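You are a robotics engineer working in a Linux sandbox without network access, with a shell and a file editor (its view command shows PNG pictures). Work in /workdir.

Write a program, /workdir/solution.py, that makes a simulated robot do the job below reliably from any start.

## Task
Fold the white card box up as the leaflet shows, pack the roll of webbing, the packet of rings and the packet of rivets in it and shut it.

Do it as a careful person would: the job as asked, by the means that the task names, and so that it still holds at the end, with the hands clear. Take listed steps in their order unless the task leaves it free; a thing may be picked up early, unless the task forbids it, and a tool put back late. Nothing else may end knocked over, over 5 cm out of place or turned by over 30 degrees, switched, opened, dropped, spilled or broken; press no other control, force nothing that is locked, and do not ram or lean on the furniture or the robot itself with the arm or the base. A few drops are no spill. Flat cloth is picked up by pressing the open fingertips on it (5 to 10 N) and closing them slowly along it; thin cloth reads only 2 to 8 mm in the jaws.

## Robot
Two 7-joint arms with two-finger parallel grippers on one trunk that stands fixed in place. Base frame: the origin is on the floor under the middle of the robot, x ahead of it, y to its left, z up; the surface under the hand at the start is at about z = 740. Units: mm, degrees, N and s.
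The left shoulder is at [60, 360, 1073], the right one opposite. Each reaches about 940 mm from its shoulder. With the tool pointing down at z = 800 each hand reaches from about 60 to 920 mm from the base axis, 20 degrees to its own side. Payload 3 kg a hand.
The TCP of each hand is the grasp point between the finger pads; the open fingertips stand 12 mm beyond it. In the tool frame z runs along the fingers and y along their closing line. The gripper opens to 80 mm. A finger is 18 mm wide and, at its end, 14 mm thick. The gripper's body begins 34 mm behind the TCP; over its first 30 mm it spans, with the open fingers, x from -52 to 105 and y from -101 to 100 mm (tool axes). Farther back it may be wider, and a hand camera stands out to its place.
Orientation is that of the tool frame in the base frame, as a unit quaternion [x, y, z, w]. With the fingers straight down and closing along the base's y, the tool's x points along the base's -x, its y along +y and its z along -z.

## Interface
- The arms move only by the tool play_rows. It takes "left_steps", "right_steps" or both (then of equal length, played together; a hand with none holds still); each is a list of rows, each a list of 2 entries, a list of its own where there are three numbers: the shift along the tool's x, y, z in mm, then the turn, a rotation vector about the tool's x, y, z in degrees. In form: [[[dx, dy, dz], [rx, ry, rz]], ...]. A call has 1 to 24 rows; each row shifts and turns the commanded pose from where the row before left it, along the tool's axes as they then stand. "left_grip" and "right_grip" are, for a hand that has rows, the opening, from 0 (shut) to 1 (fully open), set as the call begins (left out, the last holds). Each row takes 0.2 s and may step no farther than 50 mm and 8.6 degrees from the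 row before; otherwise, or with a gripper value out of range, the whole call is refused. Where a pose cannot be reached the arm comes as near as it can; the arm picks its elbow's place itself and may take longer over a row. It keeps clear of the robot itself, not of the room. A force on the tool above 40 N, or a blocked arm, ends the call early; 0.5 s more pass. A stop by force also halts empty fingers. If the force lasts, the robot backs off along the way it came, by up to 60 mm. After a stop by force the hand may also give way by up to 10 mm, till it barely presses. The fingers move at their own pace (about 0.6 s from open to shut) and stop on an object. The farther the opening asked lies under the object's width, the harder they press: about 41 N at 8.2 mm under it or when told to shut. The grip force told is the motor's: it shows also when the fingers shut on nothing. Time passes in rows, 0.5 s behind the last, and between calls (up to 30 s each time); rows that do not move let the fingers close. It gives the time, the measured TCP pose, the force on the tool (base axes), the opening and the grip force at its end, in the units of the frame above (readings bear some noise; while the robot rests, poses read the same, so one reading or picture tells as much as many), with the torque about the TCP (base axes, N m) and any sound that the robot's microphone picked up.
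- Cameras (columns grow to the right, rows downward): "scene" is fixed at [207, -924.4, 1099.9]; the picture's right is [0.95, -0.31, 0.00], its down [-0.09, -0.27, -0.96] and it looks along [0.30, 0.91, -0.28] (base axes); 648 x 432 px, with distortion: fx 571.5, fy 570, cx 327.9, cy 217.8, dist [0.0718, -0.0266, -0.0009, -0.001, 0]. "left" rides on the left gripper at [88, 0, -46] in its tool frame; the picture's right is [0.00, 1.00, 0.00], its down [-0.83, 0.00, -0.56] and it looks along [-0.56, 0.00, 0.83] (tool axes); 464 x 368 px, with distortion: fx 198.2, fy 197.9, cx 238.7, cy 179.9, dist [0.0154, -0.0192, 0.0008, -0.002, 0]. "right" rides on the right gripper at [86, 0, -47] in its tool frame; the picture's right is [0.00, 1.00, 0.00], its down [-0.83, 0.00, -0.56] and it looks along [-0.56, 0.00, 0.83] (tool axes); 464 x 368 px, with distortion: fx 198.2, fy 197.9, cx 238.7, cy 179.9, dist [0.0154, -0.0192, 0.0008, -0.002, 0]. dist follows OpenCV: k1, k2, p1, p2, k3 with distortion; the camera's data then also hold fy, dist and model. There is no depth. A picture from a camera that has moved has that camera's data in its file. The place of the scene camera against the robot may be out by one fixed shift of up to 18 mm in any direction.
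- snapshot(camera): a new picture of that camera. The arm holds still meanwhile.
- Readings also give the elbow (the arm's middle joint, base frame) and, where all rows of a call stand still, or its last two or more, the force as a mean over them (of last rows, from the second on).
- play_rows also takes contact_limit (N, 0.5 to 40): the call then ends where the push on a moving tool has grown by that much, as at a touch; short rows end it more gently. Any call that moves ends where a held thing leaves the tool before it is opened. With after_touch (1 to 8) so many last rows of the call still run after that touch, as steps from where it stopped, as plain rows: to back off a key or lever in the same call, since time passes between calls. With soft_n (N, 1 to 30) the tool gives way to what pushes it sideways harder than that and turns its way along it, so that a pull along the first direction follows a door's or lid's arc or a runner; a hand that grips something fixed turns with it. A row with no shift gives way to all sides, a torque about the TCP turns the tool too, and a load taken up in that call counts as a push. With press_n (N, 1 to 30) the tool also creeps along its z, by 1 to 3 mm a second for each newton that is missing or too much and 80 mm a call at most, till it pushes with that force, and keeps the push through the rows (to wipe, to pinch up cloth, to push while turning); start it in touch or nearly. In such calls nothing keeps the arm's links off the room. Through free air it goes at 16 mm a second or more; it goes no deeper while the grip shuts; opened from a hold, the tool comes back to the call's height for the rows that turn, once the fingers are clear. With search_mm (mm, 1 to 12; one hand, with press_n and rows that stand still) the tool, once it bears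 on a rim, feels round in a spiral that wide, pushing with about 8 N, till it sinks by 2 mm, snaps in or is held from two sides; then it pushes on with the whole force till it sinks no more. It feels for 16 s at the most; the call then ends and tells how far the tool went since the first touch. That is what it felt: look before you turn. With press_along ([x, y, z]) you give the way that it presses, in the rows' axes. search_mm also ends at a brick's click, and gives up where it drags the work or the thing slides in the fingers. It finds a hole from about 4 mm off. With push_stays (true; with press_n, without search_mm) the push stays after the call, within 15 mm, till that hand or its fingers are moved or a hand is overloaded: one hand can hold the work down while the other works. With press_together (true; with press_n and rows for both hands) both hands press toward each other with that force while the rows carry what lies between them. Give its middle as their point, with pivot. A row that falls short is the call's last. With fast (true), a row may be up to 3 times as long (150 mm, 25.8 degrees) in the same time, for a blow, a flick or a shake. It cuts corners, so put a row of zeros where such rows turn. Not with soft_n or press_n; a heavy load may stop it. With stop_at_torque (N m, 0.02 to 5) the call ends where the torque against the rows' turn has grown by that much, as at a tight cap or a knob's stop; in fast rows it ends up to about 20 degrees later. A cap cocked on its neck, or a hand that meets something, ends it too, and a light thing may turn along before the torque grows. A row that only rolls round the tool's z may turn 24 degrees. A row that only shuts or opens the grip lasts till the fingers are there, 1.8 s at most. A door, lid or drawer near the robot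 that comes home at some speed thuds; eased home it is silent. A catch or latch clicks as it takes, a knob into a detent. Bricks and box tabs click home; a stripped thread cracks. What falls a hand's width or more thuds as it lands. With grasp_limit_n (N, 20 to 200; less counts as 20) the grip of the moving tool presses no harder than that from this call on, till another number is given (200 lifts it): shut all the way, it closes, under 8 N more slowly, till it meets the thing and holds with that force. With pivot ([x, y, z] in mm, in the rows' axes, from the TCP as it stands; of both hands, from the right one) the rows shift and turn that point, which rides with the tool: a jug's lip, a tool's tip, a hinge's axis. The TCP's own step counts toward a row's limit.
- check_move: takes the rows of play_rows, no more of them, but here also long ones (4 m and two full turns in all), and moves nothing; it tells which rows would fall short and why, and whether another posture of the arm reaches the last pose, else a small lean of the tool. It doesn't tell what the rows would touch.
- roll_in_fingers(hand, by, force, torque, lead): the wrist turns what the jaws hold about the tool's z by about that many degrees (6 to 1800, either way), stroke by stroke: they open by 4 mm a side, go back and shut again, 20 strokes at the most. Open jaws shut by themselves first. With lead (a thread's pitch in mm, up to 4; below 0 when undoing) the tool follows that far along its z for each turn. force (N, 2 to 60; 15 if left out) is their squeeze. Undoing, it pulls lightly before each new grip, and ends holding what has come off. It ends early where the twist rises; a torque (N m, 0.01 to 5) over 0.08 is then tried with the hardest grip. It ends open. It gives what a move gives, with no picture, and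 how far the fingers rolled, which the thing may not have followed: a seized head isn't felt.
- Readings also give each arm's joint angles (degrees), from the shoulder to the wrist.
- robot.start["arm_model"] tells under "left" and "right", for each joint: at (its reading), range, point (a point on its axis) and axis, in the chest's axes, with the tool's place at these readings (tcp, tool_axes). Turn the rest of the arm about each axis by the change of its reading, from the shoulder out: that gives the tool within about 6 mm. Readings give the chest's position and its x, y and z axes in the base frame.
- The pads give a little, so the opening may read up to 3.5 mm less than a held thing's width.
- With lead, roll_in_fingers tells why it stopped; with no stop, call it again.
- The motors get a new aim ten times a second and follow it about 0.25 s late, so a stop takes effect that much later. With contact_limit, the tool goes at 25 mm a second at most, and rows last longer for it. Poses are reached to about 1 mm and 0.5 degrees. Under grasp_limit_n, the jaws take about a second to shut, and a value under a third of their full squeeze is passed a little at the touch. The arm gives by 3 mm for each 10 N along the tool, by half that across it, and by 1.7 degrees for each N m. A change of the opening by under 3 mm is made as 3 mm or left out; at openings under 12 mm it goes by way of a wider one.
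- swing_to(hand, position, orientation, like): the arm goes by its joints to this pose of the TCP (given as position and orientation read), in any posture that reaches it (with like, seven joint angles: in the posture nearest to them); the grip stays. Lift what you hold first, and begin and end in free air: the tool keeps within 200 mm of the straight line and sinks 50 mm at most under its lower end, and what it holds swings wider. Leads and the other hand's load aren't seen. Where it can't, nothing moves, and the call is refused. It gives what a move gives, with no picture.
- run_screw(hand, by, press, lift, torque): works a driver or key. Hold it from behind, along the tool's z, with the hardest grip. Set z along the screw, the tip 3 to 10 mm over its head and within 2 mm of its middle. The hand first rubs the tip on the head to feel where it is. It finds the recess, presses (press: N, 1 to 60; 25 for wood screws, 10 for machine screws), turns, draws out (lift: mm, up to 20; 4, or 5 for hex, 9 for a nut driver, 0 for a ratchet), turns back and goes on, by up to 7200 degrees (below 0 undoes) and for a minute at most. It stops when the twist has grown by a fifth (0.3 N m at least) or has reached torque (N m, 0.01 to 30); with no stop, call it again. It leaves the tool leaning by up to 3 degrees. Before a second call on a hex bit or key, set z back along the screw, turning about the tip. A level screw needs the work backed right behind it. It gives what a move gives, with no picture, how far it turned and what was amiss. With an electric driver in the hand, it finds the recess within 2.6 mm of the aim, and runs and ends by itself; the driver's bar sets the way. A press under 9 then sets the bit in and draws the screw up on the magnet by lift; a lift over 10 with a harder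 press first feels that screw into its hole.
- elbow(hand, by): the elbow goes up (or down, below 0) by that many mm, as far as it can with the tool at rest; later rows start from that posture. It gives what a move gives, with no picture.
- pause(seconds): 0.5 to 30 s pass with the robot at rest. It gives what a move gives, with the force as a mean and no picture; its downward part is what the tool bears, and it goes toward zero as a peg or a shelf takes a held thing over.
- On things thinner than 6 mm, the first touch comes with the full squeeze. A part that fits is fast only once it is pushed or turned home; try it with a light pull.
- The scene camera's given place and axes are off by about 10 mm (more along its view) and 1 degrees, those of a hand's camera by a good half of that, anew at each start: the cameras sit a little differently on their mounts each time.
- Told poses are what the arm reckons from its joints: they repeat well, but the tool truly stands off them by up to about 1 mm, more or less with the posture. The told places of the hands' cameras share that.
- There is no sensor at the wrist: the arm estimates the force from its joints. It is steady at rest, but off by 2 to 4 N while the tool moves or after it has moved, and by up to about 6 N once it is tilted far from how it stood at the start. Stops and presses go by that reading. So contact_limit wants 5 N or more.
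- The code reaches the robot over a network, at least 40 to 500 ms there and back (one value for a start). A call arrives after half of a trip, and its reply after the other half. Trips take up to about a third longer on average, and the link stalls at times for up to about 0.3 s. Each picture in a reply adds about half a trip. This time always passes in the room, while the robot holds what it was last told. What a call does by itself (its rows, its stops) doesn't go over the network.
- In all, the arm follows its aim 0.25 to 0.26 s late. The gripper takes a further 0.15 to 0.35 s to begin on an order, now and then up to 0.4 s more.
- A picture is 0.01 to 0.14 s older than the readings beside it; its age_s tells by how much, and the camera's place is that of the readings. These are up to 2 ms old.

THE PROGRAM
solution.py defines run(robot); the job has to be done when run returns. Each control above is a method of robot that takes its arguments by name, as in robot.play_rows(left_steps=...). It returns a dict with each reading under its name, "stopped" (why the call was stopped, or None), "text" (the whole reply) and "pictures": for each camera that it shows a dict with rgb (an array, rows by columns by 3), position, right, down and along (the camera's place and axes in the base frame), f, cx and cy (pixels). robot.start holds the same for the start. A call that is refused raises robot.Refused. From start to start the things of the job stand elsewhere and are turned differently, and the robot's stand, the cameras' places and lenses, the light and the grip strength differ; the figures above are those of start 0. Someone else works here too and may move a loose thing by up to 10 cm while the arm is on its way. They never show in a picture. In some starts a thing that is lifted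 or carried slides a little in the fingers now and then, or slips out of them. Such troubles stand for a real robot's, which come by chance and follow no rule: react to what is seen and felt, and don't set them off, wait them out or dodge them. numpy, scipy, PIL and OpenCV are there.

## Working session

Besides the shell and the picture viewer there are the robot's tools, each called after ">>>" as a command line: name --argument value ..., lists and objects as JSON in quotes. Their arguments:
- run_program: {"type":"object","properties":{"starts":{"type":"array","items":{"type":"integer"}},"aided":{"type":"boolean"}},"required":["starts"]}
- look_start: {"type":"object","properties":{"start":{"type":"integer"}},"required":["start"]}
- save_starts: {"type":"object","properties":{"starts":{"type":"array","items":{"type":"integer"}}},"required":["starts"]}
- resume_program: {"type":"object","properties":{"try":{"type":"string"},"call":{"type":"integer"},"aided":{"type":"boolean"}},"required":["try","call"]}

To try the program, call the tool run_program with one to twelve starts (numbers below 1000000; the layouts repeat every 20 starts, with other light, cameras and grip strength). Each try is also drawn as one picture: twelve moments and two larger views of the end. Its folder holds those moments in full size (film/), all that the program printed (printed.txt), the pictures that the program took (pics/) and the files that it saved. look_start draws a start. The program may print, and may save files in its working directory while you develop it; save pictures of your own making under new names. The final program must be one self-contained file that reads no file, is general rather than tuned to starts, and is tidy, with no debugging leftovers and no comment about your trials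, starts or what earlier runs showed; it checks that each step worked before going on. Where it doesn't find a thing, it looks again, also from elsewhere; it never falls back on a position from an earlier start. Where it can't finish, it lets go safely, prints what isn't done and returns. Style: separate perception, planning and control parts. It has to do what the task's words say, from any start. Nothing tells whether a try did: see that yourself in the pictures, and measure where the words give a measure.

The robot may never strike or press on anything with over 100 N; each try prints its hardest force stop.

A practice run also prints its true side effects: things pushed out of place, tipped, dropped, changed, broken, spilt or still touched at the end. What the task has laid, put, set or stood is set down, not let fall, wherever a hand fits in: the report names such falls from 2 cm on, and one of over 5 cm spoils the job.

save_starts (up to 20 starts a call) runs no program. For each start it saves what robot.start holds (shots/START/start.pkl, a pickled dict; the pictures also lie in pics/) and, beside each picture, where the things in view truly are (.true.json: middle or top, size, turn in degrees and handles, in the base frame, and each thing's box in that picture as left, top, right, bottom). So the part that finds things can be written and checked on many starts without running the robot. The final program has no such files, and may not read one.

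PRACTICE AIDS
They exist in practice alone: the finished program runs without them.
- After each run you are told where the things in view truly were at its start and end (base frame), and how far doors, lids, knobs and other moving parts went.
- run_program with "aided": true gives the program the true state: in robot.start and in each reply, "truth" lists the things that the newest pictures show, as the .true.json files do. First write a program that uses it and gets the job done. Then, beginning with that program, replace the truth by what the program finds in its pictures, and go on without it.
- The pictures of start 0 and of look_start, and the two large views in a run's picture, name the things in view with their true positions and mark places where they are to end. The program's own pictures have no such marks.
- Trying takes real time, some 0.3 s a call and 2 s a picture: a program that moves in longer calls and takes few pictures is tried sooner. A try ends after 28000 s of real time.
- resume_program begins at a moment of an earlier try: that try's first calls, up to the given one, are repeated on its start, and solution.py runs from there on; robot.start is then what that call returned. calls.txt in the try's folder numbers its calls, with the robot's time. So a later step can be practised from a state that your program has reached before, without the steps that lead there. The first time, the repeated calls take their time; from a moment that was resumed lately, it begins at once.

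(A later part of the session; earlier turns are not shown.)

```bash
cd /workdir; cat src/f_job.py dev/harness.py dev/build.sh dev/d1.py
```

```text
# ======================================================================================
# The job
# ======================================================================================

class Job:
    def __init__(self, robot):
        self.rig = Rig(robot)
        self.box = None
        self.site = None
        self.loose = {}
        self.packed = {}

    def persist(self, what, done, act, recover, tries=4):
        """Act, draw back and look, till the looks tell that it is done."""
        for _ in range(tries):
            if done():
                return
            try:
                act()
            except Trouble as trouble:
                print(f"{what}: {trouble}")
            recover()
        if not done():
            raise GiveUp(what)

    # ---- looking

    def survey_views(self, x):
        rig = self.rig
        goals = {hand: Frame().pose([x, 300 * outward(hand), 380], 180, (12, 0)) for hand in HANDS}
        rig.play({hand: [at_height(rig.aim[hand], max(rig.aim[hand][2], 300)), goals[hand]] for hand in HANDS},
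                 {hand: WIDE_OPEN for hand in HANDS})
        return [rig.look(hand) for hand in HANDS]

    def survey(self):
        """Find the blank, learn how the cameras sit from views all round it, and map the table."""
        rig = self.rig
        for hand in HANDS:
            rig.fix_aim(hand)
        views = []
        for x in (430, 630, 330, 530):
            views += self.survey_views(x)
            box = find_box(views) if len(views) > 2 else None
            if box:
                break
        else:
            raise GiveUp("finding the flat box")
        if abs(box.frame.yaw) > 90:
            rig.mirror_frame()
            for view in views:
                view.mirror()
            box = Box(Frame(box.frame.x, -box.frame.y, wrap(180 - box.frame.yaw)))

        middle = np.clip(box.frame.to_work([0, 70]), [400, -120], [600, 120])
        for hand in HANDS:
            rig.move(other(hand), [Frame().pose([450, -460 * outward(hand), 330], 180)])
            for turn in (90, 0) if hand == LEFT else (270, 360):
                ahead = np.array([cos(turn), sin(turn)]) * (0 if turn % 180 == 0 else 50)
                rig.move(hand, [view_pose(middle + ahead, turn, 290)])
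                views.append(rig.look(hand))
            rig.move(hand, [Frame().pose([450, 460 * outward(hand), 330], 180)])
        box, agreed = fit_box(views, box, mounts=list(rig.mounts.values()), reaches=(12, 7, 3, 2))
        if agreed < 0.6:
            raise Trouble("the pictures of the flat box disagree")
        self.box = box
        self.note_goods(views)
        self.site = Site(views, box, list(self.loose.values()))

    def note_goods(self, views):
        for goods in GOODS:
            if goods not in self.packed:
                seen = [s for s in (find_goods(view, goods) for view in views) if s]
                if seen:
                    self.loose[goods] = min(seen, key=lambda s: s.misfit)

    def stand_back(self):
        rig = self.rig
        for hand in sorted(HANDS, key=lambda h: h in rig.bearing_down):
            rig.lift_off(hand)
            rig.travel(hand, rest_pose(hand, self.box.frame))

    def view_from_above(self, y):
        rig, frame = self.rig, self.box.frame
        place = frame.to_work([-10, y])
        hand = LEFT if place[1] > 0 else RIGHT
        self.stand_back()
        rig.travel(hand, view_pose(np.minimum(place, [620, 1e3]), 180 + frame.yaw, 250))
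        return rig.look(hand)

    def inspect(self, changed=(), y=20.0):
        view = self.view_from_above(y)
        self.box = track_box(view, self.box, changed)
        self.note_goods([view])
        return view

    # ---- loose things

    def pick(self, goods):
        """Look closely, take the thing across its width and make sure of it.  Gives the hand and the sighting."""
        rig = self.rig
        sighting = self.loose[goods]
        hand = hand_for(sighting.frame)
        rig.travel(other(hand), rest_pose(other(hand), self.box.frame))
        for _ in range(3):
            obstacles = [s.corners() for g, s in self.loose.items() if g is not goods]
            turn, opening = plan_grasp(self.site, hand, sighting, obstacles)
            rig.travel(hand, Frame().pose(np.r_[sighting.frame.origin[:2], 105], turn), WIDE_OPEN)
            before, sighting = sighting, find_goods(rig.look(hand), goods)
            if sighting is None:
                del self.loose[goods]
                raise Trouble(f"the {goods.name} is no longer there")
            self.loose[goods] = sighting
            if np.linalg.norm(sighting.frame.origin - before.frame.origin) < 15:
                break
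        if not sighting.goods.round:
            turn += wrap(sighting.frame.yaw - turn, 180)

        def pose(z):
            return Frame().pose(np.r_[sighting.frame.origin[:2], z], turn)

        rig.move(hand, [pose(sighting.goods.height + 12)], opening)
        if rig.touch(hand, [pose(GRASP_TIP_HEIGHT)], 12):
            raise Trouble(f"the fingers came down on something beside the {goods.name}")
        rig.grip(hand, 0, rows=6)
        if abs(rig.gap(hand) + 1 - sighting.goods.width) > 5:
            rig.grip(hand, opening)
            raise Trouble(f"the fingers missed the {goods.name}")
        return hand, sighting

    def set_down(self, hand, goal, width):
        rig = self.rig
        rig.move(hand, [shifted(goal, [0, 0, 6])], mm=15)
        rig.touch(hand, [shifted(goal, [0, 0, -1.5])], 7)
        rig.grip(hand, width + 10)
        rig.lift_off(hand)

    def park(self, goods, ground):
        rig = self.rig
        hand, sighting = self.pick(goods)
        spot, free = choose_parking(self.site, sighting, ground, [s for g, s in self.loose.items() if g is not goods])
        goal = Frame().pose([spot.x, spot.y, GRASP_TIP_HEIGHT], rig.aim[hand][3])
        lift = [0, 0, 10 if free else 32]
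        rig.move(hand, [shifted(rig.aim[hand], lift), shifted(goal, lift)], mm=25)
        self.set_down(hand, goal, sighting.goods.width)
        self.loose[goods] = replace(sighting, frame=spot)

    def clear_ground(self, frames):
        ground = needed_ground(frames)
        for goods in GOODS:
            self.persist(f"moving the {goods.name} aside",
                         lambda: goods not in self.loose or not in_the_way(self.site, self.loose[goods], ground),
                         lambda: self.park(goods, ground), self.stand_back)

    # ---- the blank

    def drag(self, goal):
        rig = self.rig
        frames = plan_drag(self.site, self.box.frame, goal)
        self.clear_ground(frames)
        self.stand_back()
        hand = LEFT if frames[0].y + goal.y > -2 * 60 else RIGHT
        holds = [plan_hold(hand, frame, (0, 55), 180, gap=WIDE_OPEN, depth=4.5) for frame in frames]
        rig.bear_down(hand, holds[0])
        rig.work(hand, [hold.pressing for hold in holds[1:]], mm=8, degrees=1.5)
        self.box = Box(goal)

    def place_blank(self):
        goal = choose_workplace(self.site)

        def placed():
            frame = self.box.frame
            return np.linalg.norm(frame.origin - goal.origin) < 8 and abs(frame.yaw - goal.yaw) < 2.5

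        self.persist("drawing the flat box into place", placed, lambda: self.drag(goal), lambda: self.inspect(y=60))
        self.clear_ground([self.box.frame])


# ---- development harness
import pickle, time
np.set_printoptions(precision=1, suppress=True, linewidth=200)
AB={'ls':'side','rs':'side','lfe':'front ear','rfe':'front ear','lbe':'back ear','rbe':'back ear','llw':'wing','rlw':'wing','fw':'front wall','wt':'rim','iw':'inner wall','bw':'back wall','l':'lid','lf':'flap'}
class Spy:
    def __init__(s,robot): s.r=robot; s.start=robot.start; s.Refused=robot.Refused; s.n=0; s.T={}; s.fresh={}; s.pic=None; s.note(robot.start); s.log=open('log.txt','w'); s.old={}
    def note(s,rep):
        t=rep.get('truth')
        if t:
            s.fresh={x['name']:x for x in (t.get('things',t) if isinstance(t,dict) else t)}; s.T.update(s.fresh)
    def __getattr__(s,k):
        def call(**a):
            rep=getattr(s.r,k)(**a); s.n+=1; s.note(rep)
            if k=='snapshot': s.pic=rep['pictures'][a['camera']]
            if rep.get('stopped') and 'contact_limit' not in a or 'short by' in rep['text']:
                import traceback; st=[f.name for f in traceback.extract_stack() if f.name not in('call','_call','play','move','<lambda>','persist','<module>','run','run_path','_run_code','_run_module_code','_run_module_as_main')]
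                m=re.search(r'.*short by.*',rep['text']); say(f'[{s.n}] STOP',st[-3:],str(rep['stopped'] or m.group())[:140])
            return rep
        return call
def say(*a):
    print(*a)
def note(*a):
    print(f'[{SPY.n}]',*a,file=SPY.log,flush=True)
def truth_angles(m):
    out={}
    for n,t in SPY.fresh.items():
        if n.startswith('white card box ') and 'now' in t:
            ab=''.join(w[0] for w in n[15:].split()); name=AB[ab]
            if name in('side','front ear','back ear','wing'): name=part((1 if ab[0]=='r' else -1)*m,name)
            out[name]=t['now']
    return out
def truth_frame(m):
    t=SPY.fresh.get('white card box')
    return t and Frame(t['centre'][0],t['centre'][1]*m,wrap(t['yaw']*m,180))
def short(d): return ' '.join(''.join(w[0] for w in k.split())+('' if k not in('flap',) else 'p')+f'={v:.0f}' for k,v in d.items())
def peek(tag=''):
    SPY.snapshot(camera='scene'); a={k:round(v) for k,v in truth_angles(JOB.rig.mirror).items()}; f=truth_frame(JOB.rig.mirror)
    note('  peek',tag,short({k:v for k,v in a.items() if SPY.old.get(k,0)!=v}),f and f'box {f.x:.0f} {f.y:.0f} {f.yaw:.0f}',*[f'{h[0]} lag{JOB.rig.lag(h)} F{np.array(JOB.rig.reading(h,"wrist_force"))}' for h in HANDS if JOB.rig.aim[h][2]<100]); SPY.old.update(a)
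_look=Rig.look
def look(s,hand):
    v=_look(s,hand); a=s.arm(hand)
    pickle.dump(dict(pic=SPY.pic,pose=s.measured(hand),gap=s.gap(hand),mirror=s.mirror,arm=a,mount=s.mounts[a].copy(),truth=SPY.fresh,angles=truth_angles(s.mirror),
                     box=JOB.box and (JOB.box.frame.x,JOB.box.frame.y,JOB.box.frame.yaw,JOB.box.angles)),open(f'v{SPY.n:03d}.pkl','wb'))
    return v
Rig.look=look
_inspect=Job.inspect
def inspect(s,*a,**k):
    v=_inspect(s,*a,**k); f=s.box.frame; t=truth_frame(s.rig.mirror); A=truth_angles(s.rig.mirror); SPY.old.update({k:round(v) for k,v in A.items()})
    note(f'inspect t={s.rig.reply["time"]:.0f} box {f.x:.1f} {f.y:.1f} {f.yaw:.1f}',t and f'err {f.x-t.x:.1f} {f.y-t.y:.1f} {f.yaw-t.yaw:.1f}','| est',short(s.box.angles),'| true',short({k:v for k,v in A.items() if abs(v)>1.5}))
    checkpoint(s); return v
Job.inspect=inspect
def checkpoint(s):
    pickle.dump(dict(mirror=s.rig.mirror,mounts=s.rig.mounts,aim=s.rig.aim,box=(s.box.frame.x,s.box.frame.y,s.box.frame.yaw,s.box.angles),
        loose={GOODS.index(g):(v.frame.x,v.frame.y,v.frame.yaw) for g,v in s.loose.items()},packed={GOODS.index(g):(v.frame.x,v.frame.y,v.frame.yaw) for g,v in s.packed.items()},
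        site=s.site and (s.site._room.clip(-120,250).astype(np.float16),s.site._support.clip(-120,250).astype(np.float16))),open(f'c{SPY.n:03d}.pkl','wb'))
def begin(robot):
    global SPY,JOB
    SPY=Spy(robot); JOB=j=Job(SPY)
    if 'STATE' in globals():
        import base64,zlib; c=pickle.loads(zlib.decompress(base64.b64decode(STATE))); SPY.n=c['n']
        j.rig.mirror=c['mirror']; j.rig.mounts=c['mounts']; j.rig.aim=c['aim']; j.rig.inexact=set(); j.box=Box(Frame(*c['box'][:3]),c['box'][3])
        j.loose={GOODS[i]:Sighting(GOODS[i],Frame(*v),1) for i,v in c['loose'].items()}; j.packed={GOODS[i]:Sighting(GOODS[i],Frame(*v),1) for i,v in c['packed'].items()}
        j.site=Site.__new__(Site); j.site.map=TableMap([]); j.site._room,j.site._support=[x.astype(float) for x in c['site']]
        if 'left_position' not in robot.start: j.rig.reply=robot.pause(seconds=.5); SPY.n+=1
    return j
#!/bin/bash
# build.sh [driver.py [checkpoint.pkl]]
cd /workdir; cat src/[a-f]_*.py > solution.py
if [ -n "$1" ]; then cat dev/harness.py >> solution.py
 if [ -n "$2" ]; then python3 - "$2" >> solution.py <<'P'
import sys,pickle,zlib,base64,re
c=pickle.load(open(sys.argv[1],'rb')); c['n']=int(re.findall(r'c(\d+)\.pkl',sys.argv[1])[0])
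print('STATE=',base64.b64encode(zlib.compress(pickle.dumps(c))))
P
 fi
 cat dev/$1 >> solution.py
else cat src/g_*.py >> solution.py; fi
python3 -m py_compile solution.py
def run(robot):
    j=begin(robot); j.survey(); checkpoint(j); f=j.box.frame
    note('found',np.array([f.x,f.y,f.yaw]),j.rig.mounts,{g.name[-6:]:np.array([s.frame.x,s.frame.y]) for g,s in j.loose.items()})
    g=choose_workplace(j.site); say('work',g,'room',j.site.room(g.to_work(np.vstack([rim_points(z) for z in HAND_ZONE]))).min().round(),'sup',j.site.support(g.to_work(rectangle((-SIDE_HINGE, SIDE_HINGE), (FRONT_HINGE, FLAP_HINGE)))).min().round())
    j.place_blank()
```

```bash
cd /workdir; for d in runs/052_start*; do echo $d; cat $d/log.txt | cut -c1-220; cat $d/printed.txt | cut -c1-220; done
```

```text
runs/052_start19
[20] found [676.7 -31.4  23.9] {'left': array([-4.3, -1.4,  0. ,  0.4,  0.1, -0. ,  0.2]), 'right': array([ 2.2,  4.2, -4.4, -0. , -0.2,  0.8,  0.1])} {'ebbing': array([ 611.6, -277.9]), ' rings': array([ 660.1, -436.6])
[47] inspect t=85 box 645.7 -69.7 19.3 err -1.3 1.3 0.3 | est  | true 
[57] inspect t=108 box 634.9 -84.1 16.6 err -1.1 0.9 -0.4 | est  | true 
[67] inspect t=130 box 629.8 -91.5 15.1 err -1.2 0.5 0.1 | est  | true 
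[77] inspect t=151 box 628.0 -94.5 14.3 err -1.0 1.5 0.3 | est  | true 
work Frame(x=610, y=-105.0, yaw=-5.0) room 25.0 sup 43.0
Traceback (most recent call last):
  File "solution.py", line 1186, in run
    j.place_blank()
    ~~~~~~~~~~~~~^^
  File "solution.py", line 1113, in place_blank
    self.persist("drawing the flat box into place", placed, lambda: self.drag(goal), lambda: self.inspect(y=60))
    ~~~~~~~~~~~~^^^^^^^^^^^^^^^^^^^^^^^^^^^^^^^^^^^^^^^^^^^^^^^^^^^^^^^^^^^^^^^^^^^^^^^^^^^^^^^^^^^^^^^^^^^^^^^^
  File "solution.py", line 963, in persist
    raise GiveUp(what)
<run_path>.GiveUp: drawing the flat box into place
runs/052_start4
[20] found [ 475.4 -109.8   22.9] {'left': array([ 2.3,  1.5, -8. ,  0.2, -0.3,  0.3,  0.3]), 'right': array([-0.8, -0.1, -3.8, -0.2,  0.2,  0.2,  0.3])} {'ebbing': array([355.5, 366.6]), ' rings': array([470.7, 268.8]),
[47] inspect t=102 box 468.2 -108.3 20.5 err 1.2 -1.3 -0.5 | est  | true 
[57] inspect t=129 box 464.3 -107.0 19.1 err 1.3 -1.0 0.1 | est  | true 
[67] inspect t=156 box 461.3 -106.0 18.0 err 1.3 -1.0 -0.0 | est  | true 
[77] inspect t=184 box 459.3 -105.6 17.3 err 1.3 -0.6 0.3 | est  | true 
work Frame(x=430, y=-105.0, yaw=-10.0) room 26.0 sup 49.0
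Traceback (most recent call last):
  File "solution.py", line 1186, in run
    j.place_blank()
    ~~~~~~~~~~~~~^^
  File "solution.py", line 1113, in place_blank
    self.persist("drawing the flat box into place", placed, lambda: self.drag(goal), lambda: self.inspect(y=60))
    ~~~~~~~~~~~~^^^^^^^^^^^^^^^^^^^^^^^^^^^^^^^^^^^^^^^^^^^^^^^^^^^^^^^^^^^^^^^^^^^^^^^^^^^^^^^^^^^^^^^^^^^^^^^^
  File "solution.py", line 963, in persist
    raise GiveUp(what)
<run_path>.GiveUp: drawing the flat box into place
runs/052_start5
[20] found [439.9  -9.6  12.5] {'left': array([ 1.5,  4.2,  3. , -0.5,  0.2,  0.2,  0.1]), 'right': array([-2.2,  4.2, -7.3, -0.1,  0.1, -0.2,  0.1])} {'ebbing': array([ 361.6, -284.9]), ' rings': array([ 471.1, -335.4])
[52] inspect t=84 box 389.6 -57.7 7.6 err 0.6 1.3 0.6 | est  | true 
[62] inspect t=106 box 367.4 -74.1 5.0 err 0.4 0.9 0.0 | est  | true 
[72] inspect t=126 box 360.8 -80.7 3.3 err 0.8 1.3 0.3 | est  | true 
[82] inspect t=146 box 357.1 -83.9 1.9 err 1.1 2.1 -0.1 | est  | true 
work Frame(x=350, y=-90.0, yaw=-5.0) room 23.0 sup 27.0
[42] STOP ['place_blank', 'drag', 'work'] stopped in row 4 (left hand): the force on the tool passed its limit at 40 N (the readings are from after the stop); the commanded pose is n
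Traceback (most recent call last):
  File "solution.py", line 1186, in run
    j.place_blank()
    ~~~~~~~~~~~~~^^
  File "solution.py", line 1113, in place_blank
    self.persist("drawing the flat box into place", placed, lambda: self.drag(goal), lambda: self.inspect(y=60))
    ~~~~~~~~~~~~^^^^^^^^^^^^^^^^^^^^^^^^^^^^^^^^^^^^^^^^^^^^^^^^^^^^^^^^^^^^^^^^^^^^^^^^^^^^^^^^^^^^^^^^^^^^^^^^
  File "solution.py", line 963, in persist
    raise GiveUp(what)
<run_path>.GiveUp: drawing the flat box into place
```

```bash
cd /workdir; cat dev/ops.py; echo ------; cat dev/e5.py; echo -----; cat dev/e7.py; echo ----; cat dev/e8.py
```

```text
def az(v): return np.degrees(np.arctan2(v[1],v[0]))
def psi_for(h,a): 
    lo=100 if h=='F' else -70
    return lo+(a-lo)%360
def other(h): return 'F' if h=='L' else 'L'
def tool_pt(psi,u,gap=0):
    "tip edge of the hand that lies farthest along u"
    d=att(psi).T@np.r_[u,0]
    return np.array([9*np.round(d[0]),(gap/2+14)*np.round(d[1]),12.])
def lowest(g,h,gap=0): return min(g.pt(h,np.array([a,b,12.]))[2] for a in(-9,9) for b in(-gap/2-14,gap/2+14))
def travel(g,h,q,gap=None,z=110):
    c=g.cmd[h]; z0=max(z,c[2]); z1=max(z,q[2])
    g.move(h,[up(c,z0),up(q,z1),q],gap)
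def hold(g,B,h,p,psi,lean=(0,0),gap=70,depth=7.5,pre=(0,0),pt=TIP,z=110,top=0):
    P=lambda z,d=(0,0): B.pose([p[0]+d[0],p[1]+d[1],z+top],psi,lean,pt)
    travel(g,h,P(9),gap,z)
    s=np.r_[np.array([60,360 if h=='L' else -360])-P(0)[:2],0]; s/=np.linalg.norm(s)
    for k in range(3):
        r=g.move(h,[P(3.3),by(P(3-depth,pre),.28*depth*s)],mm=2,tag='hold')
        if not r['stopped']: break
        g.move(h,[P(9)])
def release(g,h,z=110,to=None):
    c=g.cmd[h]; u=-att(c[3],c[4:])[:,2]; g.move(h,[by(c,14*u),by(c,u*max(z-c[2],14))]+([to] if to is not None else []))
def bite(g,B,h,H,u,r,top=57,push=7,psi=None,holder=None):
    H=np.array(H,float); u=np.array(u,float)
    psi=psi or psi_for(h,az(u)+90 if (az(u)+90)%360 in(((270,180) if h=='F' else (90,180))) else az(u)-90)
    lead=tool_pt(psi,-u)
    P=lambda s,z: B.pose(np.r_[H+u*s,z],psi,-3*u,lead)
    travel(g,h,P(r-18,8),0)
    if holder: holder()
    g.move(h,[P(r-18,.3)],mm=2); dz=lowest(g,h)-2.6
    g.move(h,[P(r-18,7),P(r+4,7),P(r+4,2.4+dz)],mm=10)
    zc=.9; zs=[]
    for k in range(4):
        g.move(h,[P(r+3,zc+dz)],mm=.5); z0=lowest(g,h)-dz; zs.append(round(z0,1))
        if z0<1.0: break
        zc-=min(.6,z0-.7)
    print(zs,zc)
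    g.move(h,[P(r-push,(zc+.8)/2+dz)],mm=1.5); f=g.force(h); z0=lowest(g,h)-dz
    dr=(B.local(g.pt(h,lead))[:2]-H)@u-(r-1)
    g.move(h,[P(dr+(r-push-1)*cos(a)+.5*sin(a),1.4+dz+(r-push-1)*sin(a)-.5*cos(a)) for a in np.arange(3,top+.1,3)])
    print(f'bite dz {dz:.2f} z0 {z0:.2f} dr {dr:.1f} f {f} left',(g.meas(h)-g.cmd[h])[:3])
    g.move(h,[P(r*cos(top)+3,r*sin(top)+8),P(r+8,r*sin(top)+8)],mm=10)
    return dz,dr
def fold(g,B,h,H,u,r,top,off,first=25,side=(0,0)):
    dz,dr=off
    H=np.array(H,float); u=np.array(u,float); psi=psi_for(h,az(u)); lead=tool_pt(psi,-u)
    P=lambda s,z,l=0: B.pose(np.r_[H+u*(s+dr),z+dz],psi,l*u+np.array(side)*np.clip((z-3)/25,0,1),lead)
    c=g.cmd[h]; g.move(h,[up(P(r+8,0),c[2]),P(r+8,3)])
    way=[P(r*cos(first)+3,3)]
    for a in np.arange(first,90,5): way.append(P((r-2)*cos(a)+1.4*sin(a),max(3,1.4+r*sin(a)-np.interp(a,[25,50,90],[19,16,11]))))
    k=r-11
    for a in np.r_[np.arange(90,top,5),top]: way.append(P(k*cos(a)+1.4*sin(a),1.4+k*sin(a)-1.4*cos(a),min(8,(a-90)/4)))
    g.move(h,way,tag='fold'); g.move(h,[way[-1]]*2); g.see('peak')
    g.move(h,way[::-3][1:5]+[P(r/2,r+10)])
def ear(g,B,h,sx,sy,top=160,z=13):
    psi=270 if h=='F' else 90
    H=np.array([sx*92.5,sy*83]); k=40
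    d=lambda a:np.array([-sx*sin(a),sy*cos(a)]); n=lambda a:np.array([sx*cos(a),sy*sin(a)])
    def at(a):
        r=np.clip(a,0,90); e=abs(a-r)
        c=H+k*d(a)+n(a)*(1.4+9*cos(e)+7*sin(e))
        return B.pose(np.r_[c-47*d(r),z],psi+sx*sy*(r-90))
    c=g.cmd[h]; far=B.R@[0,sy*40,0]
    g.move(h,[up(by(c,far),110),up(by(at(-30),far),110),up(at(-30),80),at(-30)],80)
    g.move(h,[at(a) for a in np.r_[np.arange(-20,0,10),np.arange(0,91,7.5),np.arange(100,top,8),top,top,top]],tag='ear'); g.see('swept')
    g.move(h,[at(a) for a in np.arange(top-10,78,-8)]+[up(at(78),80)],mm=25); g.see('rest')
------
def side(g,sx):
    h='F' if sx>0 else 'L'; o=other(h); sy=1 if o=='L' else -1
    g.snap(); B=g.box()
    H=lambda: hold(g,B,o,(-sx*42,sy*30),180 if sx>0 else 360,(-sx*10,0),pre=(sx*1.3,0),pt=[9,0,12])
    if sx>0: H()
    dz=bite(g,B,h,(sx*91.5,-sy*12),(sx,0),52,holder=None if sx>0 else H); g.see('bitten')
    fold(g,B,h,(sx*91.5,-sy*50),(sx,0),52,168 if sx>0 else 164,dz,side=(0,-sy*12)); g.see('rest')
    release(g,'F',to=B.pose([100,-200,150],g.cmd['F'][3])); release(g,'L',to=B.pose([-60,200,150],g.cmd['L'][3]))
def run(robot):
    g=Rig(robot); B=g.box()
    g.go(L=[B.pose([-80,200,200],180)],F=[B.pose([170,-200,200],270)])
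    side(g,1); side(g,-1); g.see('sides','s')
    print('MARK sides',g.n)
    B=g.box(); hold(g,B,'L',(0,112),180,gap=80)
    for sx in(1,-1): ear(g,B,'F',sx,-1)
    release(g,'F',to=B.pose([0,-250,150],270)); release(g,'L',to=B.pose([0,250,150],180))
    g.snap(); B=g.box(); hold(g,B,'F',(0,-112),180,gap=80)
    for sx in(1,-1): ear(g,B,'L',sx,1)
    release(g,'L',to=B.pose([0,250,150],90)); release(g,'F',to=B.pose([0,-250,150],180))
    g.see('ears','e'); print('MARK ears',g.n)
-----
def chain(t1,ph,s,off=1.4):
    "point on the outer face of the inner wall, s from its hinge"
    d=lambda a:np.array([-cos(a),sin(a)])
    wt=np.interp(ph-t1,[0,45,65,115,140,155,168,180],[0,10,16,18,28,38,58,90])
    return np.array([-87,1.4])+51*d(t1)+7*d(t1+wt)+s*d(ph)+off*d(ph-90)
def front(g):
    g.snap(); B=g.box(); psi=180
    hold(g,B,'L',(0,119),180,lean=(0,-1),gap=80)
    dz,dr=bite(g,B,'F',(0,-141.5),(0,-1),53.5,top=68,psi=psi); g.see('bitten')
    def P(yz,gap,edge):
        pt=np.array([0,gap/2+(14 if edge else 0),12.])
        return B.pose([0,yz[0]-dr,yz[1]+dz],psi,(0,0),pt)
    G=56
    c=g.cmd['F']; g.move('F',[up(P((-205,3),G,1),c[2])],G); g.move('F',[P((-205,3),G,1)])
    way=[P((-192,3),G,1)]
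    for t1,ph in((0,30),(0,42),(4,56),(14,74),(28,92)):
        way.append(P(chain(t1,ph,46.5 if ph<60 else 50)+[-4.3,-14],G,1))
    g.move('F',way,mm=4,tag='p1'); g.see()
    g.move('F',[P(chain(t1,ph,37),G,1) for t1,ph in((42,108),(53,128),(63,148),(70,166),(75,180))],mm=5,tag='p2'); g.see()
    for t1,ph in((79,195),(83,210)):
        g.move('F',[P(chain(t1,ph,24),G,0)],mm=2,tag='p3'); g.see((t1,ph))
    g.snap('scene','f1')
    def Q(t1,ph,s):
        c=chain(t1,ph,s); gap=c[0]+88.4+51*cos(t1)
        return P(c,gap,0),gap
    release(g,'L',to=B.pose([0,220,150],180))
    for t1,ph,s in((86,222,24),(88,235,25),(89,248,27),(90,260,30),(90,270,34)):
        q,gap=Q(t1,ph,s); g.move('F',[(g.cmd['F']+q)/2,q,q],gap-(1.5 if ph==270 else 0),tag='p5',grasp_limit_n=20); g.see((ph,round(gap)))
    g.move('F',[q]*3,30); g.move('F',[up(q,120)]); g.see('rest','f2')
def run(robot):
    g=Rig(robot); front(g); print('MARK front',g.n)
----
def run(robot):
    g=Rig(robot); g.snap(); B=g.box(); g.angles()
    def P(gap,z): return B.pose([0,-88.4+gap/2,z],180)
    def step(gap,z,cmd=None,d=0,**kw):
        q=by(P(gap,z),[-.27*d,-.1*d,0]); r=g.move('F',[(g.cmd['F']+q)/2,q,q,q],cmd or gap,mm=3,tag=f'{gap},{z}',**kw); g.see(); 
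        if 'click' in r['text']: print(r['text'][-300:])
        print('   grip',r['right_gripper_force'])
    step(10,13,16,grasp_limit_n=200); step(10,6,16,d=5);step(10,3,9,d=8); step(10,0,9,d=11); step(10,-2,9,d=13); step(10,-3.5,9,d=14.5); step(10,-3.5,5,d=14.5)
    step(10,12,12); step(40,14); step(70,14); g.move('F',[P(70,100)]); g.see('rest','c')
```

```bash
cd /workdir; cat dev/lib1.py; echo ------; cat dev/e9a.py; echo -----; cat dev/e10.py; echo ----; cat dev/e12.py; echo; echo ----; cat dev/pt.py; cat dev/geo.py
```

```text
import numpy as np, pickle, json, os
from scipy.spatial.transform import Rotation as Rot
np.set_printoptions(precision=1, suppress=True, linewidth=200)
X,Y,Z=np.eye(3)
TABLE=740.
def rotv(v): return Rot.from_rotvec(np.radians(v)).as_matrix()
DOWN=np.diag([-1.,1,-1])
def att(psi,lean=(0,0)): return rotv([-lean[1],lean[0],0])@rotv([0,0,psi-180])@DOWN
def sin(d): return np.sin(np.radians(d))
def cos(d): return np.cos(np.radians(d))
TIP=np.array([0,0,12.])
class Box:
    def __init__(s,x,y,yaw): s.o=np.array([x,y,0.]); s.yaw=yaw; s.R=rotv([0,0,yaw])
    def pose(s,p,psi,lean=(0,0),pt=TIP):
        l=(s.R@[lean[0],lean[1],0])[:2]; a=psi+s.yaw
        return np.r_[s.o+s.R@np.asarray(p,float)-att(a,l)@np.asarray(pt,float),a,l]
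    def local(s,p): return s.R.T@(p-s.o)
def up(q,z): return np.r_[q[:2],z,q[3:]]
def by(q,d): return q+np.r_[d,0,0,0]
class Rig:
    def __init__(s,robot,m=1):
        s.r=robot; s.last=robot.start; s.truth={}; s.n=0; s.m=m; s.M=np.diag([1.,m,1]); s.fresh=set(); s.quiet=False
        s.side={'L':'left' if m>0 else 'right','F':'right' if m>0 else 'left'}
        s.note(robot.start); s.cmd={}
        for h,mid in(('L',95),('F',265)): s.cmd[h]=s.meas(h,mid)
    def meas(s,h,near=None):
        k=s.side[h]; p=s.M@np.array(s.last[k+'_position'],float)-[0,0,TABLE]
        R=s.M@Rot.from_quat(s.last[k+'_orientation']).as_matrix()@s.M
        u=-R[:,2]; t=np.hypot(*u[:2]); l=u[:2]/max(t,1e-9)*np.degrees(np.arctan2(t,u[2]))
        x=rotv([-l[1],l[0],0]).T@R[:,0]; a=np.degrees(np.arctan2(x[1],x[0]))
        near=s.cmd[h][3] if near is None else near
        return np.r_[p,near+(a-near+180)%360-180,l]
    def pt(s,h,pt=TIP):
        q=s.meas(h); return q[:3]+att(q[3],q[4:])@pt
    def force(s,h): return s.M@np.array(s.last[s.side[h]+'_wrist_force'])
    def gap(s,h): return s.last[s.side[h]+'_finger_gap']
    def note(s,rep):
        if 'left_position' in rep: s.last=rep
        t=rep.get('truth')
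        if t:
            if isinstance(t,dict): t=t.get('things',t)
            s.fresh=set()
            for x in t: s.truth[x['name']]=x; s.fresh.add(x['name'])
    def show(s,tag,hs='LF'):
        L=s.last; snd=[l for l in L['text'].split('\n') if 'sound' in l.lower() or 'heard' in l.lower() or 'short' in l.lower()]
        if s.quiet and not L['stopped'] and not snd or (not tag and not L['stopped'] and not snd): return
        print(f"[{s.n}] {tag} t={L['time']:.0f}",*[f"{h}: d{(s.meas(h)-s.cmd[h])[:3]} F{s.force(h)} g{s.gap(h)}" for h in hs], 'STOP '+str(L['stopped'])[:150] if L['stopped'] else '', snd or '')
    def angles(s,tag=''):
        ab=lambda n:''.join(w[0] for w in n[15:].split())
        now={ab(n):round(t['now']) for n,t in sorted(s.truth.items()) if n.startswith('white card box') and 'now' in t and n in s.fresh}
        now.update({'box':(*[int(v) for v in t['centre']],t['yaw'],t['tilt']) for n,t in s.truth.items() if n=='white card box' and n in s.fresh})
        old=s.__dict__.setdefault('old',{}); print('   ',tag,' '.join(f'{k}={v}' for k,v in now.items() if old.get(k,0)!=v)); old.update(now)
    def snap(s,cam='scene',name=None):
        cam=s.side.get(cam,cam)
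        rep=s.r.snapshot(camera=cam); s.n+=1; s.note(rep)
        p=rep['pictures'][cam]
        if name: pickle.dump((p,rep.get('truth'),{k:v for k,v in rep.items() if k not in('pictures','truth')}),open(name+'.pkl','wb'))
        return p
    def see(s,tag='',name=None,cam='scene'): s.snap(cam,name); s.angles(tag)
    def box(s):
        T=s.truth; t=T['white card box']; c=np.array(t['centre'])*[1,s.m,1]
        yaw=(t['yaw']*s.m+90)%180-90
        return Box(c[0],c[1]+.5,yaw)
    def dense(s,q0,way,mm,deg):
        out=[]
        for q in way:
            d=q-q0; n=max(1,int(np.ceil(max(np.linalg.norm(d[:3])/mm,(np.linalg.norm(d[3:])*1.05)/deg)-1e-6)))
            out+=[q0+d*k/n for k in range(1,n+1)]; q0=q
        return out
    def rows(s,q0,qs):
        rows=[]
        for q in qs:
            R0=att(q0[3],q0[4:]); R=att(q[3],q[4:])
            rows.append([(s.M@R0.T@(q-q0)[:3]).tolist(),np.degrees(Rot.from_matrix(s.M@R0.T@R@s.M).as_rotvec()).tolist()]); q0=q
        return rows
    def go(s,L=None,F=None,mm=40,deg=8.3,Lg=None,Fg=None,tag='',**kw):
        ways={h:s.dense(s.cmd[h],w if isinstance(w,list) else [w],mm,deg) for h,w in(('L',L),('F',F)) if w is not None}
        n=max(len(w) for w in ways.values())
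        for w in ways.values(): w+=[w[-1]]*(n-len(w))
        for a in range(0,n,24):
            args=dict(kw)
            for h,w in ways.items():
                args[s.side[h]+'_steps']=s.rows(s.cmd[h],w[a:a+24]); s.cmd[h]=w[a:a+24][-1]
                g=Lg if h=='L' else Fg
                if g is not None: args[s.side[h]+'_grip']=g/80
            rep=s.r.play_rows(**args); s.n+=1; s.note(rep)
            s.show(tag if a+24>=n or rep['stopped'] else '')
            if 'short by' in rep['text'] and not kw.get('contact_limit'): raise SystemExit(print('SHORT',tag))
            if rep['stopped'] or 'press_n' in kw or 'soft_n' in kw:
                for h in 'LF': s.cmd[h]=s.meas(h)
                if rep['stopped']: return rep
        return rep
    def move(s,h,way,gap=None,**kw): return s.go(**{h:way,h+'g':gap},**kw)
    def touch(s,h,depth=8):
        "down from where it stands till touch; gives the lowest tip's told height"
        q=s.cmd[h]; qq=s.quiet; sh=s.show; s.show=lambda *a:None
        r=s.move(h,by(q,[0,0,-depth]),mm=.45,contact_limit=5); s.show=sh
        return s.meas(h)[2] if r['stopped'] else None
------
def wing(g,sx,top):
    h='F' if sx>0 else 'L'; o=other(h); sy=1 if o=='L' else -1
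    g.snap(); B=g.box(); y0=205
    H=lambda: hold(g,B,o,(-sx*42,y0+sy*20),180 if sx>0 else 360,(-sx*10,0),pre=(sx*1.3,0),pt=[9,0,12])
    if sx>0: H()
    dz=bite(g,B,h,(sx*87,y0+20-sy*15),(sx,0),42,holder=None if sx>0 else H); g.see('bitten')
    fold(g,B,h,(sx*87,y0+25-sy*30),(sx,0),42,top,dz,side=(0,-sy*12)); g.see('rest')
    release(g,'F',to=B.pose([100,0,150],g.cmd['F'][3])); release(g,'L',to=B.pose([-60,400,150],g.cmd['L'][3]))
def flap(g,top):
    g.snap(); B=g.box()
    hold(g,B,'F',(0,165),270,gap=70)
    dz=bite(g,B,'L',(0,300),(0,1),42,psi=180); g.see('bitten')
    fold(g,B,'L',(0,300),(0,1),42,top,dz); g.see('rest')
    release(g,'L',to=B.pose([-60,400,150],g.cmd['L'][3])); release(g,'F',to=B.pose([100,0,150],g.cmd['F'][3]))
def slide(g,to):
    g.snap(); B=g.box()
    P=lambda b,z:b.pose([0,-83.5,z],180)
    travel(g,'F',P(B,25),40); g.move('F',[P(B,25)]*4,3,grasp_limit_n=25)
    g.move('F',[P(B,27),P(to,27),P(to,25)],mm=8,deg=2,tag='slid'); g.move('F',[P(to,25)]*3,40); g.move('F',[P(to,110)])
-----
def lidpt(b,l,s,off):
    "point s along the lid from its hinge and off outside of its middle plane"
    d=lambda a:np.array([cos(a),sin(a)])
    return np.array([86,1.4])+51*d(b)+s*d(b+l)+off*d(b+l-90)
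def lid(g):
    g.snap(); B=g.box()
    hold(g,B,'F',(0,-88.4),270,lean=(0,-35),gap=76,pt=[5,0,12],top=50.5,depth=5.5)
    G=lambda b,l,h=17: B.pose(np.r_[0,lidpt(b,l,163-h*sin(8),-h*cos(8))],180,(0,-8-(b+l)*.85))
    travel(g,'L',G(0,0,60),30); g.move('L',[G(0,0)],mm=10); g.move('L',[G(0,0)]*5,0,grasp_limit_n=20,tag='grip'); g.see()
    g.move('L',[G(a,0) for a in np.arange(3,70,3)],tag='arc'); g.see()
    g.move('L',[G(a,0) for a in np.arange(66,29,-4)]); g.move('L',[G(30,0)]*4,30); g.move('L',[G(30,0,70)],mm=12); g.see('rest')
    P=lambda yz,l: B.pose([0,yz[0],yz[1]],90,(0,l),[-9,0,12])
    E=lambda b,l,s=164.4,lean=30: P(lidpt(b,l,s,0)-22*np.array([sin(lean),cos(lean)]),lean)
    g.move('L',[up(P((330,0),0),170),E(17,0,195),E(17,0,175)],0); g.move('L',[E(20,0,160)],mm=4); g.see()
    for b,l in((32,12),(40,22)):
        g.move('L',[E(b,l,163)],mm=8); g.see((b,l))
    for b,l,s,ln in((50,32,140,30),(55,38,100,30),(72,38,90,20),(88,38,90,10),(91,50,92,10),(91,62,96,10),(88,70,100,10),(88,74,100,10),(88,77,100,10),(88,80,100,10),(89,85,100,10),(90,90,100,10),(90,92,100,10)):
        q=B.pose(np.r_[0,lidpt(b,l,s,1.4)],90,(0,ln),[-9 if b+l<180-ln else 9,0,12]) if b+l<180-ln else B.pose(np.r_[0,lidpt(b,l,s-18,1.4)],90,(0,ln),[9,0,12])
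        g.move('L',[q],mm=6,tag='shut' if l>69 else ''); g.see((b,l))
        if l==50:
            c=g.cmd['F']; p=B.local(c[:3]+att(c[3],c[4:])@[5,0,12]); g.move('F',[B.pose(p,270,(0,-a),[5,0,12]) for a in np.arange(33,19,-2)],tag='roll'); g.cmd['L']=g.meas('L')
        if l==80: release(g,'F',to=B.pose([0,-200,150],270))
    g.move('L',[by(g.cmd['L'],[0,0,70])],mm=5,tag='off'); g.see('free','s')
    release(g,'L',to=B.pose([0,250,200],90)); release(g,'F',to=B.pose([0,-200,200],270)); g.see('end','e')
def run(robot):
    g=Rig(robot); lid(g)
----
def lidpt(b,l,s,off):
    "point s along the lid from its hinge and off outside of its middle plane"
    d=lambda a:np.array([cos(a),sin(a)])
    return np.array([86,1.4])+51*d(b)+s*d(b+l)+off*d(b+l-90)
def lid(g):
    g.snap(); B=g.box()
    hold(g,B,'F',(0,-88.4),270,lean=(0,-35),gap=76,pt=[5,0,12],top=50.5,depth=5.5)
    G=lambda b,l,h=17: B.pose(np.r_[0,lidpt(b,l,163-h*sin(8),-h*cos(8))],180,(0,-8-(b+l)*.85))
    travel(g,'L',G(0,0,60),30); g.move('L',[G(0,0)],mm=10); g.move('L',[G(0,0)]*5,0,grasp_limit_n=20,tag='grip'); g.see()
    g.move('L',[G(a,0) for a in np.arange(3,70,3)],tag='arc'); g.see()
    g.move('L',[G(a,0) for a in np.arange(66,29,-4)]); g.move('L',[G(30,0)]*4,30); g.move('L',[G(30,0,70)],mm=12); g.see('rest')
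    P=lambda yz,l: B.pose([0,yz[0],yz[1]],90,(0,l),[-9,0,12])
    E=lambda b,l,s=164.4,lean=30: P(lidpt(b,l,s,0)-22*np.array([sin(lean),cos(lean)]),lean)
    g.move('L',[up(P((330,0),0),170),E(17,0,195),E(17,0,175)],0); g.move('L',[E(20,0,160)],mm=4); g.see()
    for b,l in((32,12),(40,22)):
        g.move('L',[E(b,l,163)],mm=8); g.see((b,l))
    for b,l,s,ln in((50,32,140,30),(55,38,100,30),(72,38,90,20),(88,38,90,10),(91,50,92,10),(91,62,96,10),(88,70,100,10),(88,74,100,10),(88,77,100,10),(88,80,100,10),(89,85,100,10),(90,90,100,10),(90,92,100,10)):
        q=B.pose(np.r_[0,lidpt(b,l,s,1.4)],90,(0,ln),[-9 if b+l<180-ln else 9,0,12]) if b+l<180-ln else B.pose(np.r_[0,lidpt(b,l,s-18,1.4)],90,(0,ln),[9,0,12])
        g.move('L',[q],mm=6,tag='shut' if l>69 else ''); g.see((b,l))
        if l==50:
            c=g.cmd['F']; p=B.local(c[:3]+att(c[3],c[4:])@[5,0,12]); g.move('F',[B.pose(p,270,(0,-a),[5,0,12]) for a in np.arange(33,19,-2)],tag='roll'); g.cmd['L']=g.meas('L')
        if l==80: release(g,'F',to=B.pose([0,-200,150],270))
    print('MARK shut',g.n)
    p=B.local(g.pt('L',[9,0,12])); print(p)
    g.move('L',[B.pose(p+[0,0,1],90,(0,a),[9,0,12]) for a in (12,14,16,18,20)]); g.see()
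    P=lambda z,d=0: by(B.pose([0,-66,z],270,(0,-22),[9,0,12]),[-.27*d,-.05*d,0])
    travel(g,'F',P(65),60,z=100)
    for z in (54,51,48,45):
        r=g.move('F',[P(z,max(0,50-z))]*3,mm=1.5,tag=f'z{z}'); g.see(); 
    g.move('L',[by(g.cmd['L'],[0,30,70])],mm=5,tag='off'); g.see()
    g.move('F',[P(54),P(60)],mm=2,tag='off'); g.see()
    g.move('F',[P(80)],mm=4,tag='off'); g.see()
    release(g,'L',to=B.pose([0,250,200],90)); release(g,'F',to=B.pose([0,-200,200],270)); g.see('end','e')
def run(robot):
    g=Rig(robot); g.snap(); B=g.box(); g.quiet=True
    g.go(L=[B.pose([-60,400,150],180)],F=[B.pose([100,0,150],270)])
    slide(g,Box(480,-215,-15)); g.see(); print('MARK slid',g.n)
    flap(g,150); print('MARK flap',g.n); wing(g,1,166); wing(g,-1,166); g.see('done','w'); print('MARK',g.n)
    g.quiet=False; lid(g)

----
import pickle,sys,time,json,numpy as np
np.set_printoptions(precision=2,suppress=True,linewidth=200)
def load(*names):
    ns={'__name__':'sol'}; import types; m=types.ModuleType('sol'); sys.modules['sol']=m
    exec(compile(''.join(open(f'/workdir/src/{n}.py').read() for n in names),'sol','exec'),m.__dict__); return m
S=load('a_base','b_model','c_percept')
from scipy.spatial.transform import Rotation as Rot
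def pose_of(rep,k,m=1):
    M=np.diag([1.,m,1]); p=M@np.array(rep[k+'_position'],float)-[0,0,740]; R=M@Rot.from_quat(rep[k+'_orientation']).as_matrix()@M
    u=-R[:,2]; t=np.hypot(*u[:2]); l=u[:2]/max(t,1e-9)*np.degrees(np.arctan2(t,u[2]))
    x=S.rotation([-l[1],l[0],0]).T@R[:,0]; return np.r_[p,S.bearing(x),l]
def view(f,mounts,m=1):
    p,t,rep=pickle.load(open(f,'rb'))
    if 'left_position' not in rep:
        n=f.split('/')[-1][:-4]; k='left' if n[0]=='l' or n[1]=='L' else 'right'
        R=np.array([p['right'],p['down'],p['along']]).T@np.array([[0,1,0],[-.828,0,-.561],[-.561,0,.828]])
        rep={k+'_position':p['position']-R@[86,0,-46],k+'_orientation':Rot.from_matrix(R).as_quat(),k+'_finger_gap':80 if n in('l1','r1','cL0','cF0') else 0}
    else: k=min(('left','right'),key=lambda k:np.linalg.norm(np.array(rep[k+'_position'])-p['position']))
    v=S.View(p,pose_of(rep,k,m),rep[k+'_finger_gap'],m,mounts[k]); v.truth={x['name']:x for x in (t.get('things',t) if isinstance(t,dict) else t or [])}; return v
def draw(v,box=None,sc=2,reach=3):
    import cv2
    im=v.rgb.copy(); im[~v.usable]*=.5; im=cv2.resize(im.astype(np.uint8),None,fx=sc,fy=sc,interpolation=cv2.INTER_CUBIC)
    if box:
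        for c in box.slabs().values(): cv2.polylines(im,[(((v.project(c[1])+.5)*sc-.5)*16).astype(np.int32)],True,(0,120,255),1,cv2.LINE_AA,4)
        for p in S.match_outline(v,box,reach).found: cv2.circle(im,tuple(((p+.5)*sc-.5).round().astype(int)),1,(255,0,0),-1)
    return im
def save(ims,cols,name='a'):
    from PIL import Image
    h,w=ims[0].shape[:2]; G=np.zeros((h*((len(ims)+cols-1)//cols),w*cols,3),np.uint8)
    for k,i in enumerate(ims): G[k//cols*h:k//cols*h+i.shape[0],k%cols*w:k%cols*w+i.shape[1]]=i
    Image.fromarray(G).save(f'/workdir/view/{name}.png')
def _mir(poly): return [(-x,y) for x,y in poly][::-1]
def _sym(half): return half+_mir(half)
PANELS={}  # name: parent, hinge point, axis, outline
PANELS['base']=(None,(0,0),(1,0),_sym([(91.5,-87),(91.5,86)]))
PANELS['fw']=('base',(0,-87),(-1,0),_sym([(93,-138),(93,-87)]))
PANELS['wt']=('fw',(0,-138),(-1,0),_sym([(90,-145),(90,-138)]))
PANELS['iw']=('wt',(0,-145),(-1,0),_sym([(86,-195),(88,-145)]))
PANELS['bw']=('base',(0,86),(1,0),_sym([(93,86),(93,137)]))
PANELS['l']=('bw',(0,137),(1,0),_sym([(87,137),(87,300)]))
PANELS['lf']=('l',(0,300),(1,0),_sym([(85,300),(75,342)]))
for _s,_n in((1,'r'),(-1,'l')):
    _f=(lambda p:p) if _s>0 else _mir
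    PANELS[_n+'s']=('base',(_s*91.5,0),(0,-_s),_f([(91.5,-83),(143.5,-83),(143.5,83),(91.5,83)]))
    PANELS[_n+'fe']=(_n+'s',(0,-83),(-1,0),_f([(94,-143),(132,-143),(143,-123),(143,-83),(94,-83)]))
    PANELS[_n+'be']=(_n+'s',(0,83),(1,0),_f([(94,83),(143,83),(143,119),(132,139),(94,139)]))
    PANELS[_n+'lw']=('l',(_s*87,0),(0,-_s),_f([(87,143),(105,149),(120,165),(129,187),(129,275),(87,292)]))
def place(ang):
    "rotation and shift of every panel, from flat card coordinates to the box frame"
    T={}
    for n,(par,h,ax,poly) in PANELS.items():
        if par is None: T[n]=(np.eye(3),np.zeros(3)); continue
        R=rotv(np.r_[ax,0]*ang.get(n,0.)); h=np.r_[h,1.4]; Rp,tp=T[par]
        T[n]=(Rp@R,Rp@(h-R@h)+tp)
    return T
def _fill(poly,step=3):
    import cv2
    P=np.array(poly,np.float32); lo,hi=P.min(0),P.max(0)
    pts=[(x,y) for x in np.arange(lo[0],hi[0],6) for y in np.arange(lo[1],hi[1],6) if cv2.pointPolygonTest(P,(float(x),float(y)),False)>0]
    for a,b in zip(P,np.roll(P,-1,0)): pts+=list(np.linspace(a,b,int(np.linalg.norm(b-a)/step)+2))
    return np.c_[np.array(pts),np.full(len(pts),1.4)]
CLOUD={n:_fill(v[3]) for n,v in PANELS.items()}
def parts(gap):
    w=gap/2
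    return dict(body=((-32,-101,-125),(32,101,-34)),cam=((72,-13,-68),(105,13,-34)),plate=((-52,-16,-100),(-32,16,-58)),
                fp=((-9,w,-34),(9,w+14,12)),fm=((-9,-w-14,-34),(9,-w,12)))
def sdf(P,lo,hi):
    d=np.maximum(np.array(lo)-P,P-np.array(hi)); return np.linalg.norm(np.maximum(d,0),axis=-1)+np.minimum(d.max(-1),0)
def _edges(lo,hi):
    g=[np.linspace(a,b,max(2,int((b-a)/8))) for a,b in zip(lo,hi)]
    P=np.stack(np.meshgrid(*g,indexing='ij'),-1).reshape(-1,3); return P[sdf(P,lo,hi)>-1e-6]
_HP=np.vstack([_edges(*parts(0)[k]) for k in('body','cam','plate')])
def hands_gap(a,b):
    P=(a[:3]+_HP@att(a[3],a[4:]).T-b[:3])@att(b[3],b[4:])
    return min(sdf(P,*parts(0)[k]).min() for k in('body','cam','plate'))
def clear(q,gap,ang,B=None,lim=4):
    B=B or Box(0,0,0); T=place(ang); R=att(q[3],q[4:]); out={}
    for n,(Rp,t) in T.items():
        P=((CLOUD[n]@Rp.T+t)@B.R.T+B.o-q[:3])@R
        for k,b in parts(gap).items():
            d=sdf(P,*b).min()-1.4
            if d<lim: out[k+'-'+n]=round(float(d),1)
    for k,b in parts(gap).items():
        d=(q[:3]+_edges(*b)@R.T)[:,2].min()
        if d<lim and k[0]!='f': out[k+'-table']=round(float(d),1)
    return out
_go=Rig.go
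def _checked(s,L=None,F=None,mm=40,deg=8.3,**kw):
    W={h:s.dense(s.cmd[h],w if isinstance(w,list) else [w],mm,deg) if w is not None else [s.cmd[h]] for h,w in(('L',L),('F',F))}
    n=max(len(w) for w in W.values())
    d=min(hands_gap(W['L'][min(i,len(W['L'])-1)],W['F'][min(i,len(W['F'])-1)]) for i in range(n))
    if d<4: raise SystemExit(print('HANDS TOO CLOSE',d,kw.get('tag')))
    return _go(s,L,F,mm,deg,**kw)
Rig.go=_checked
```

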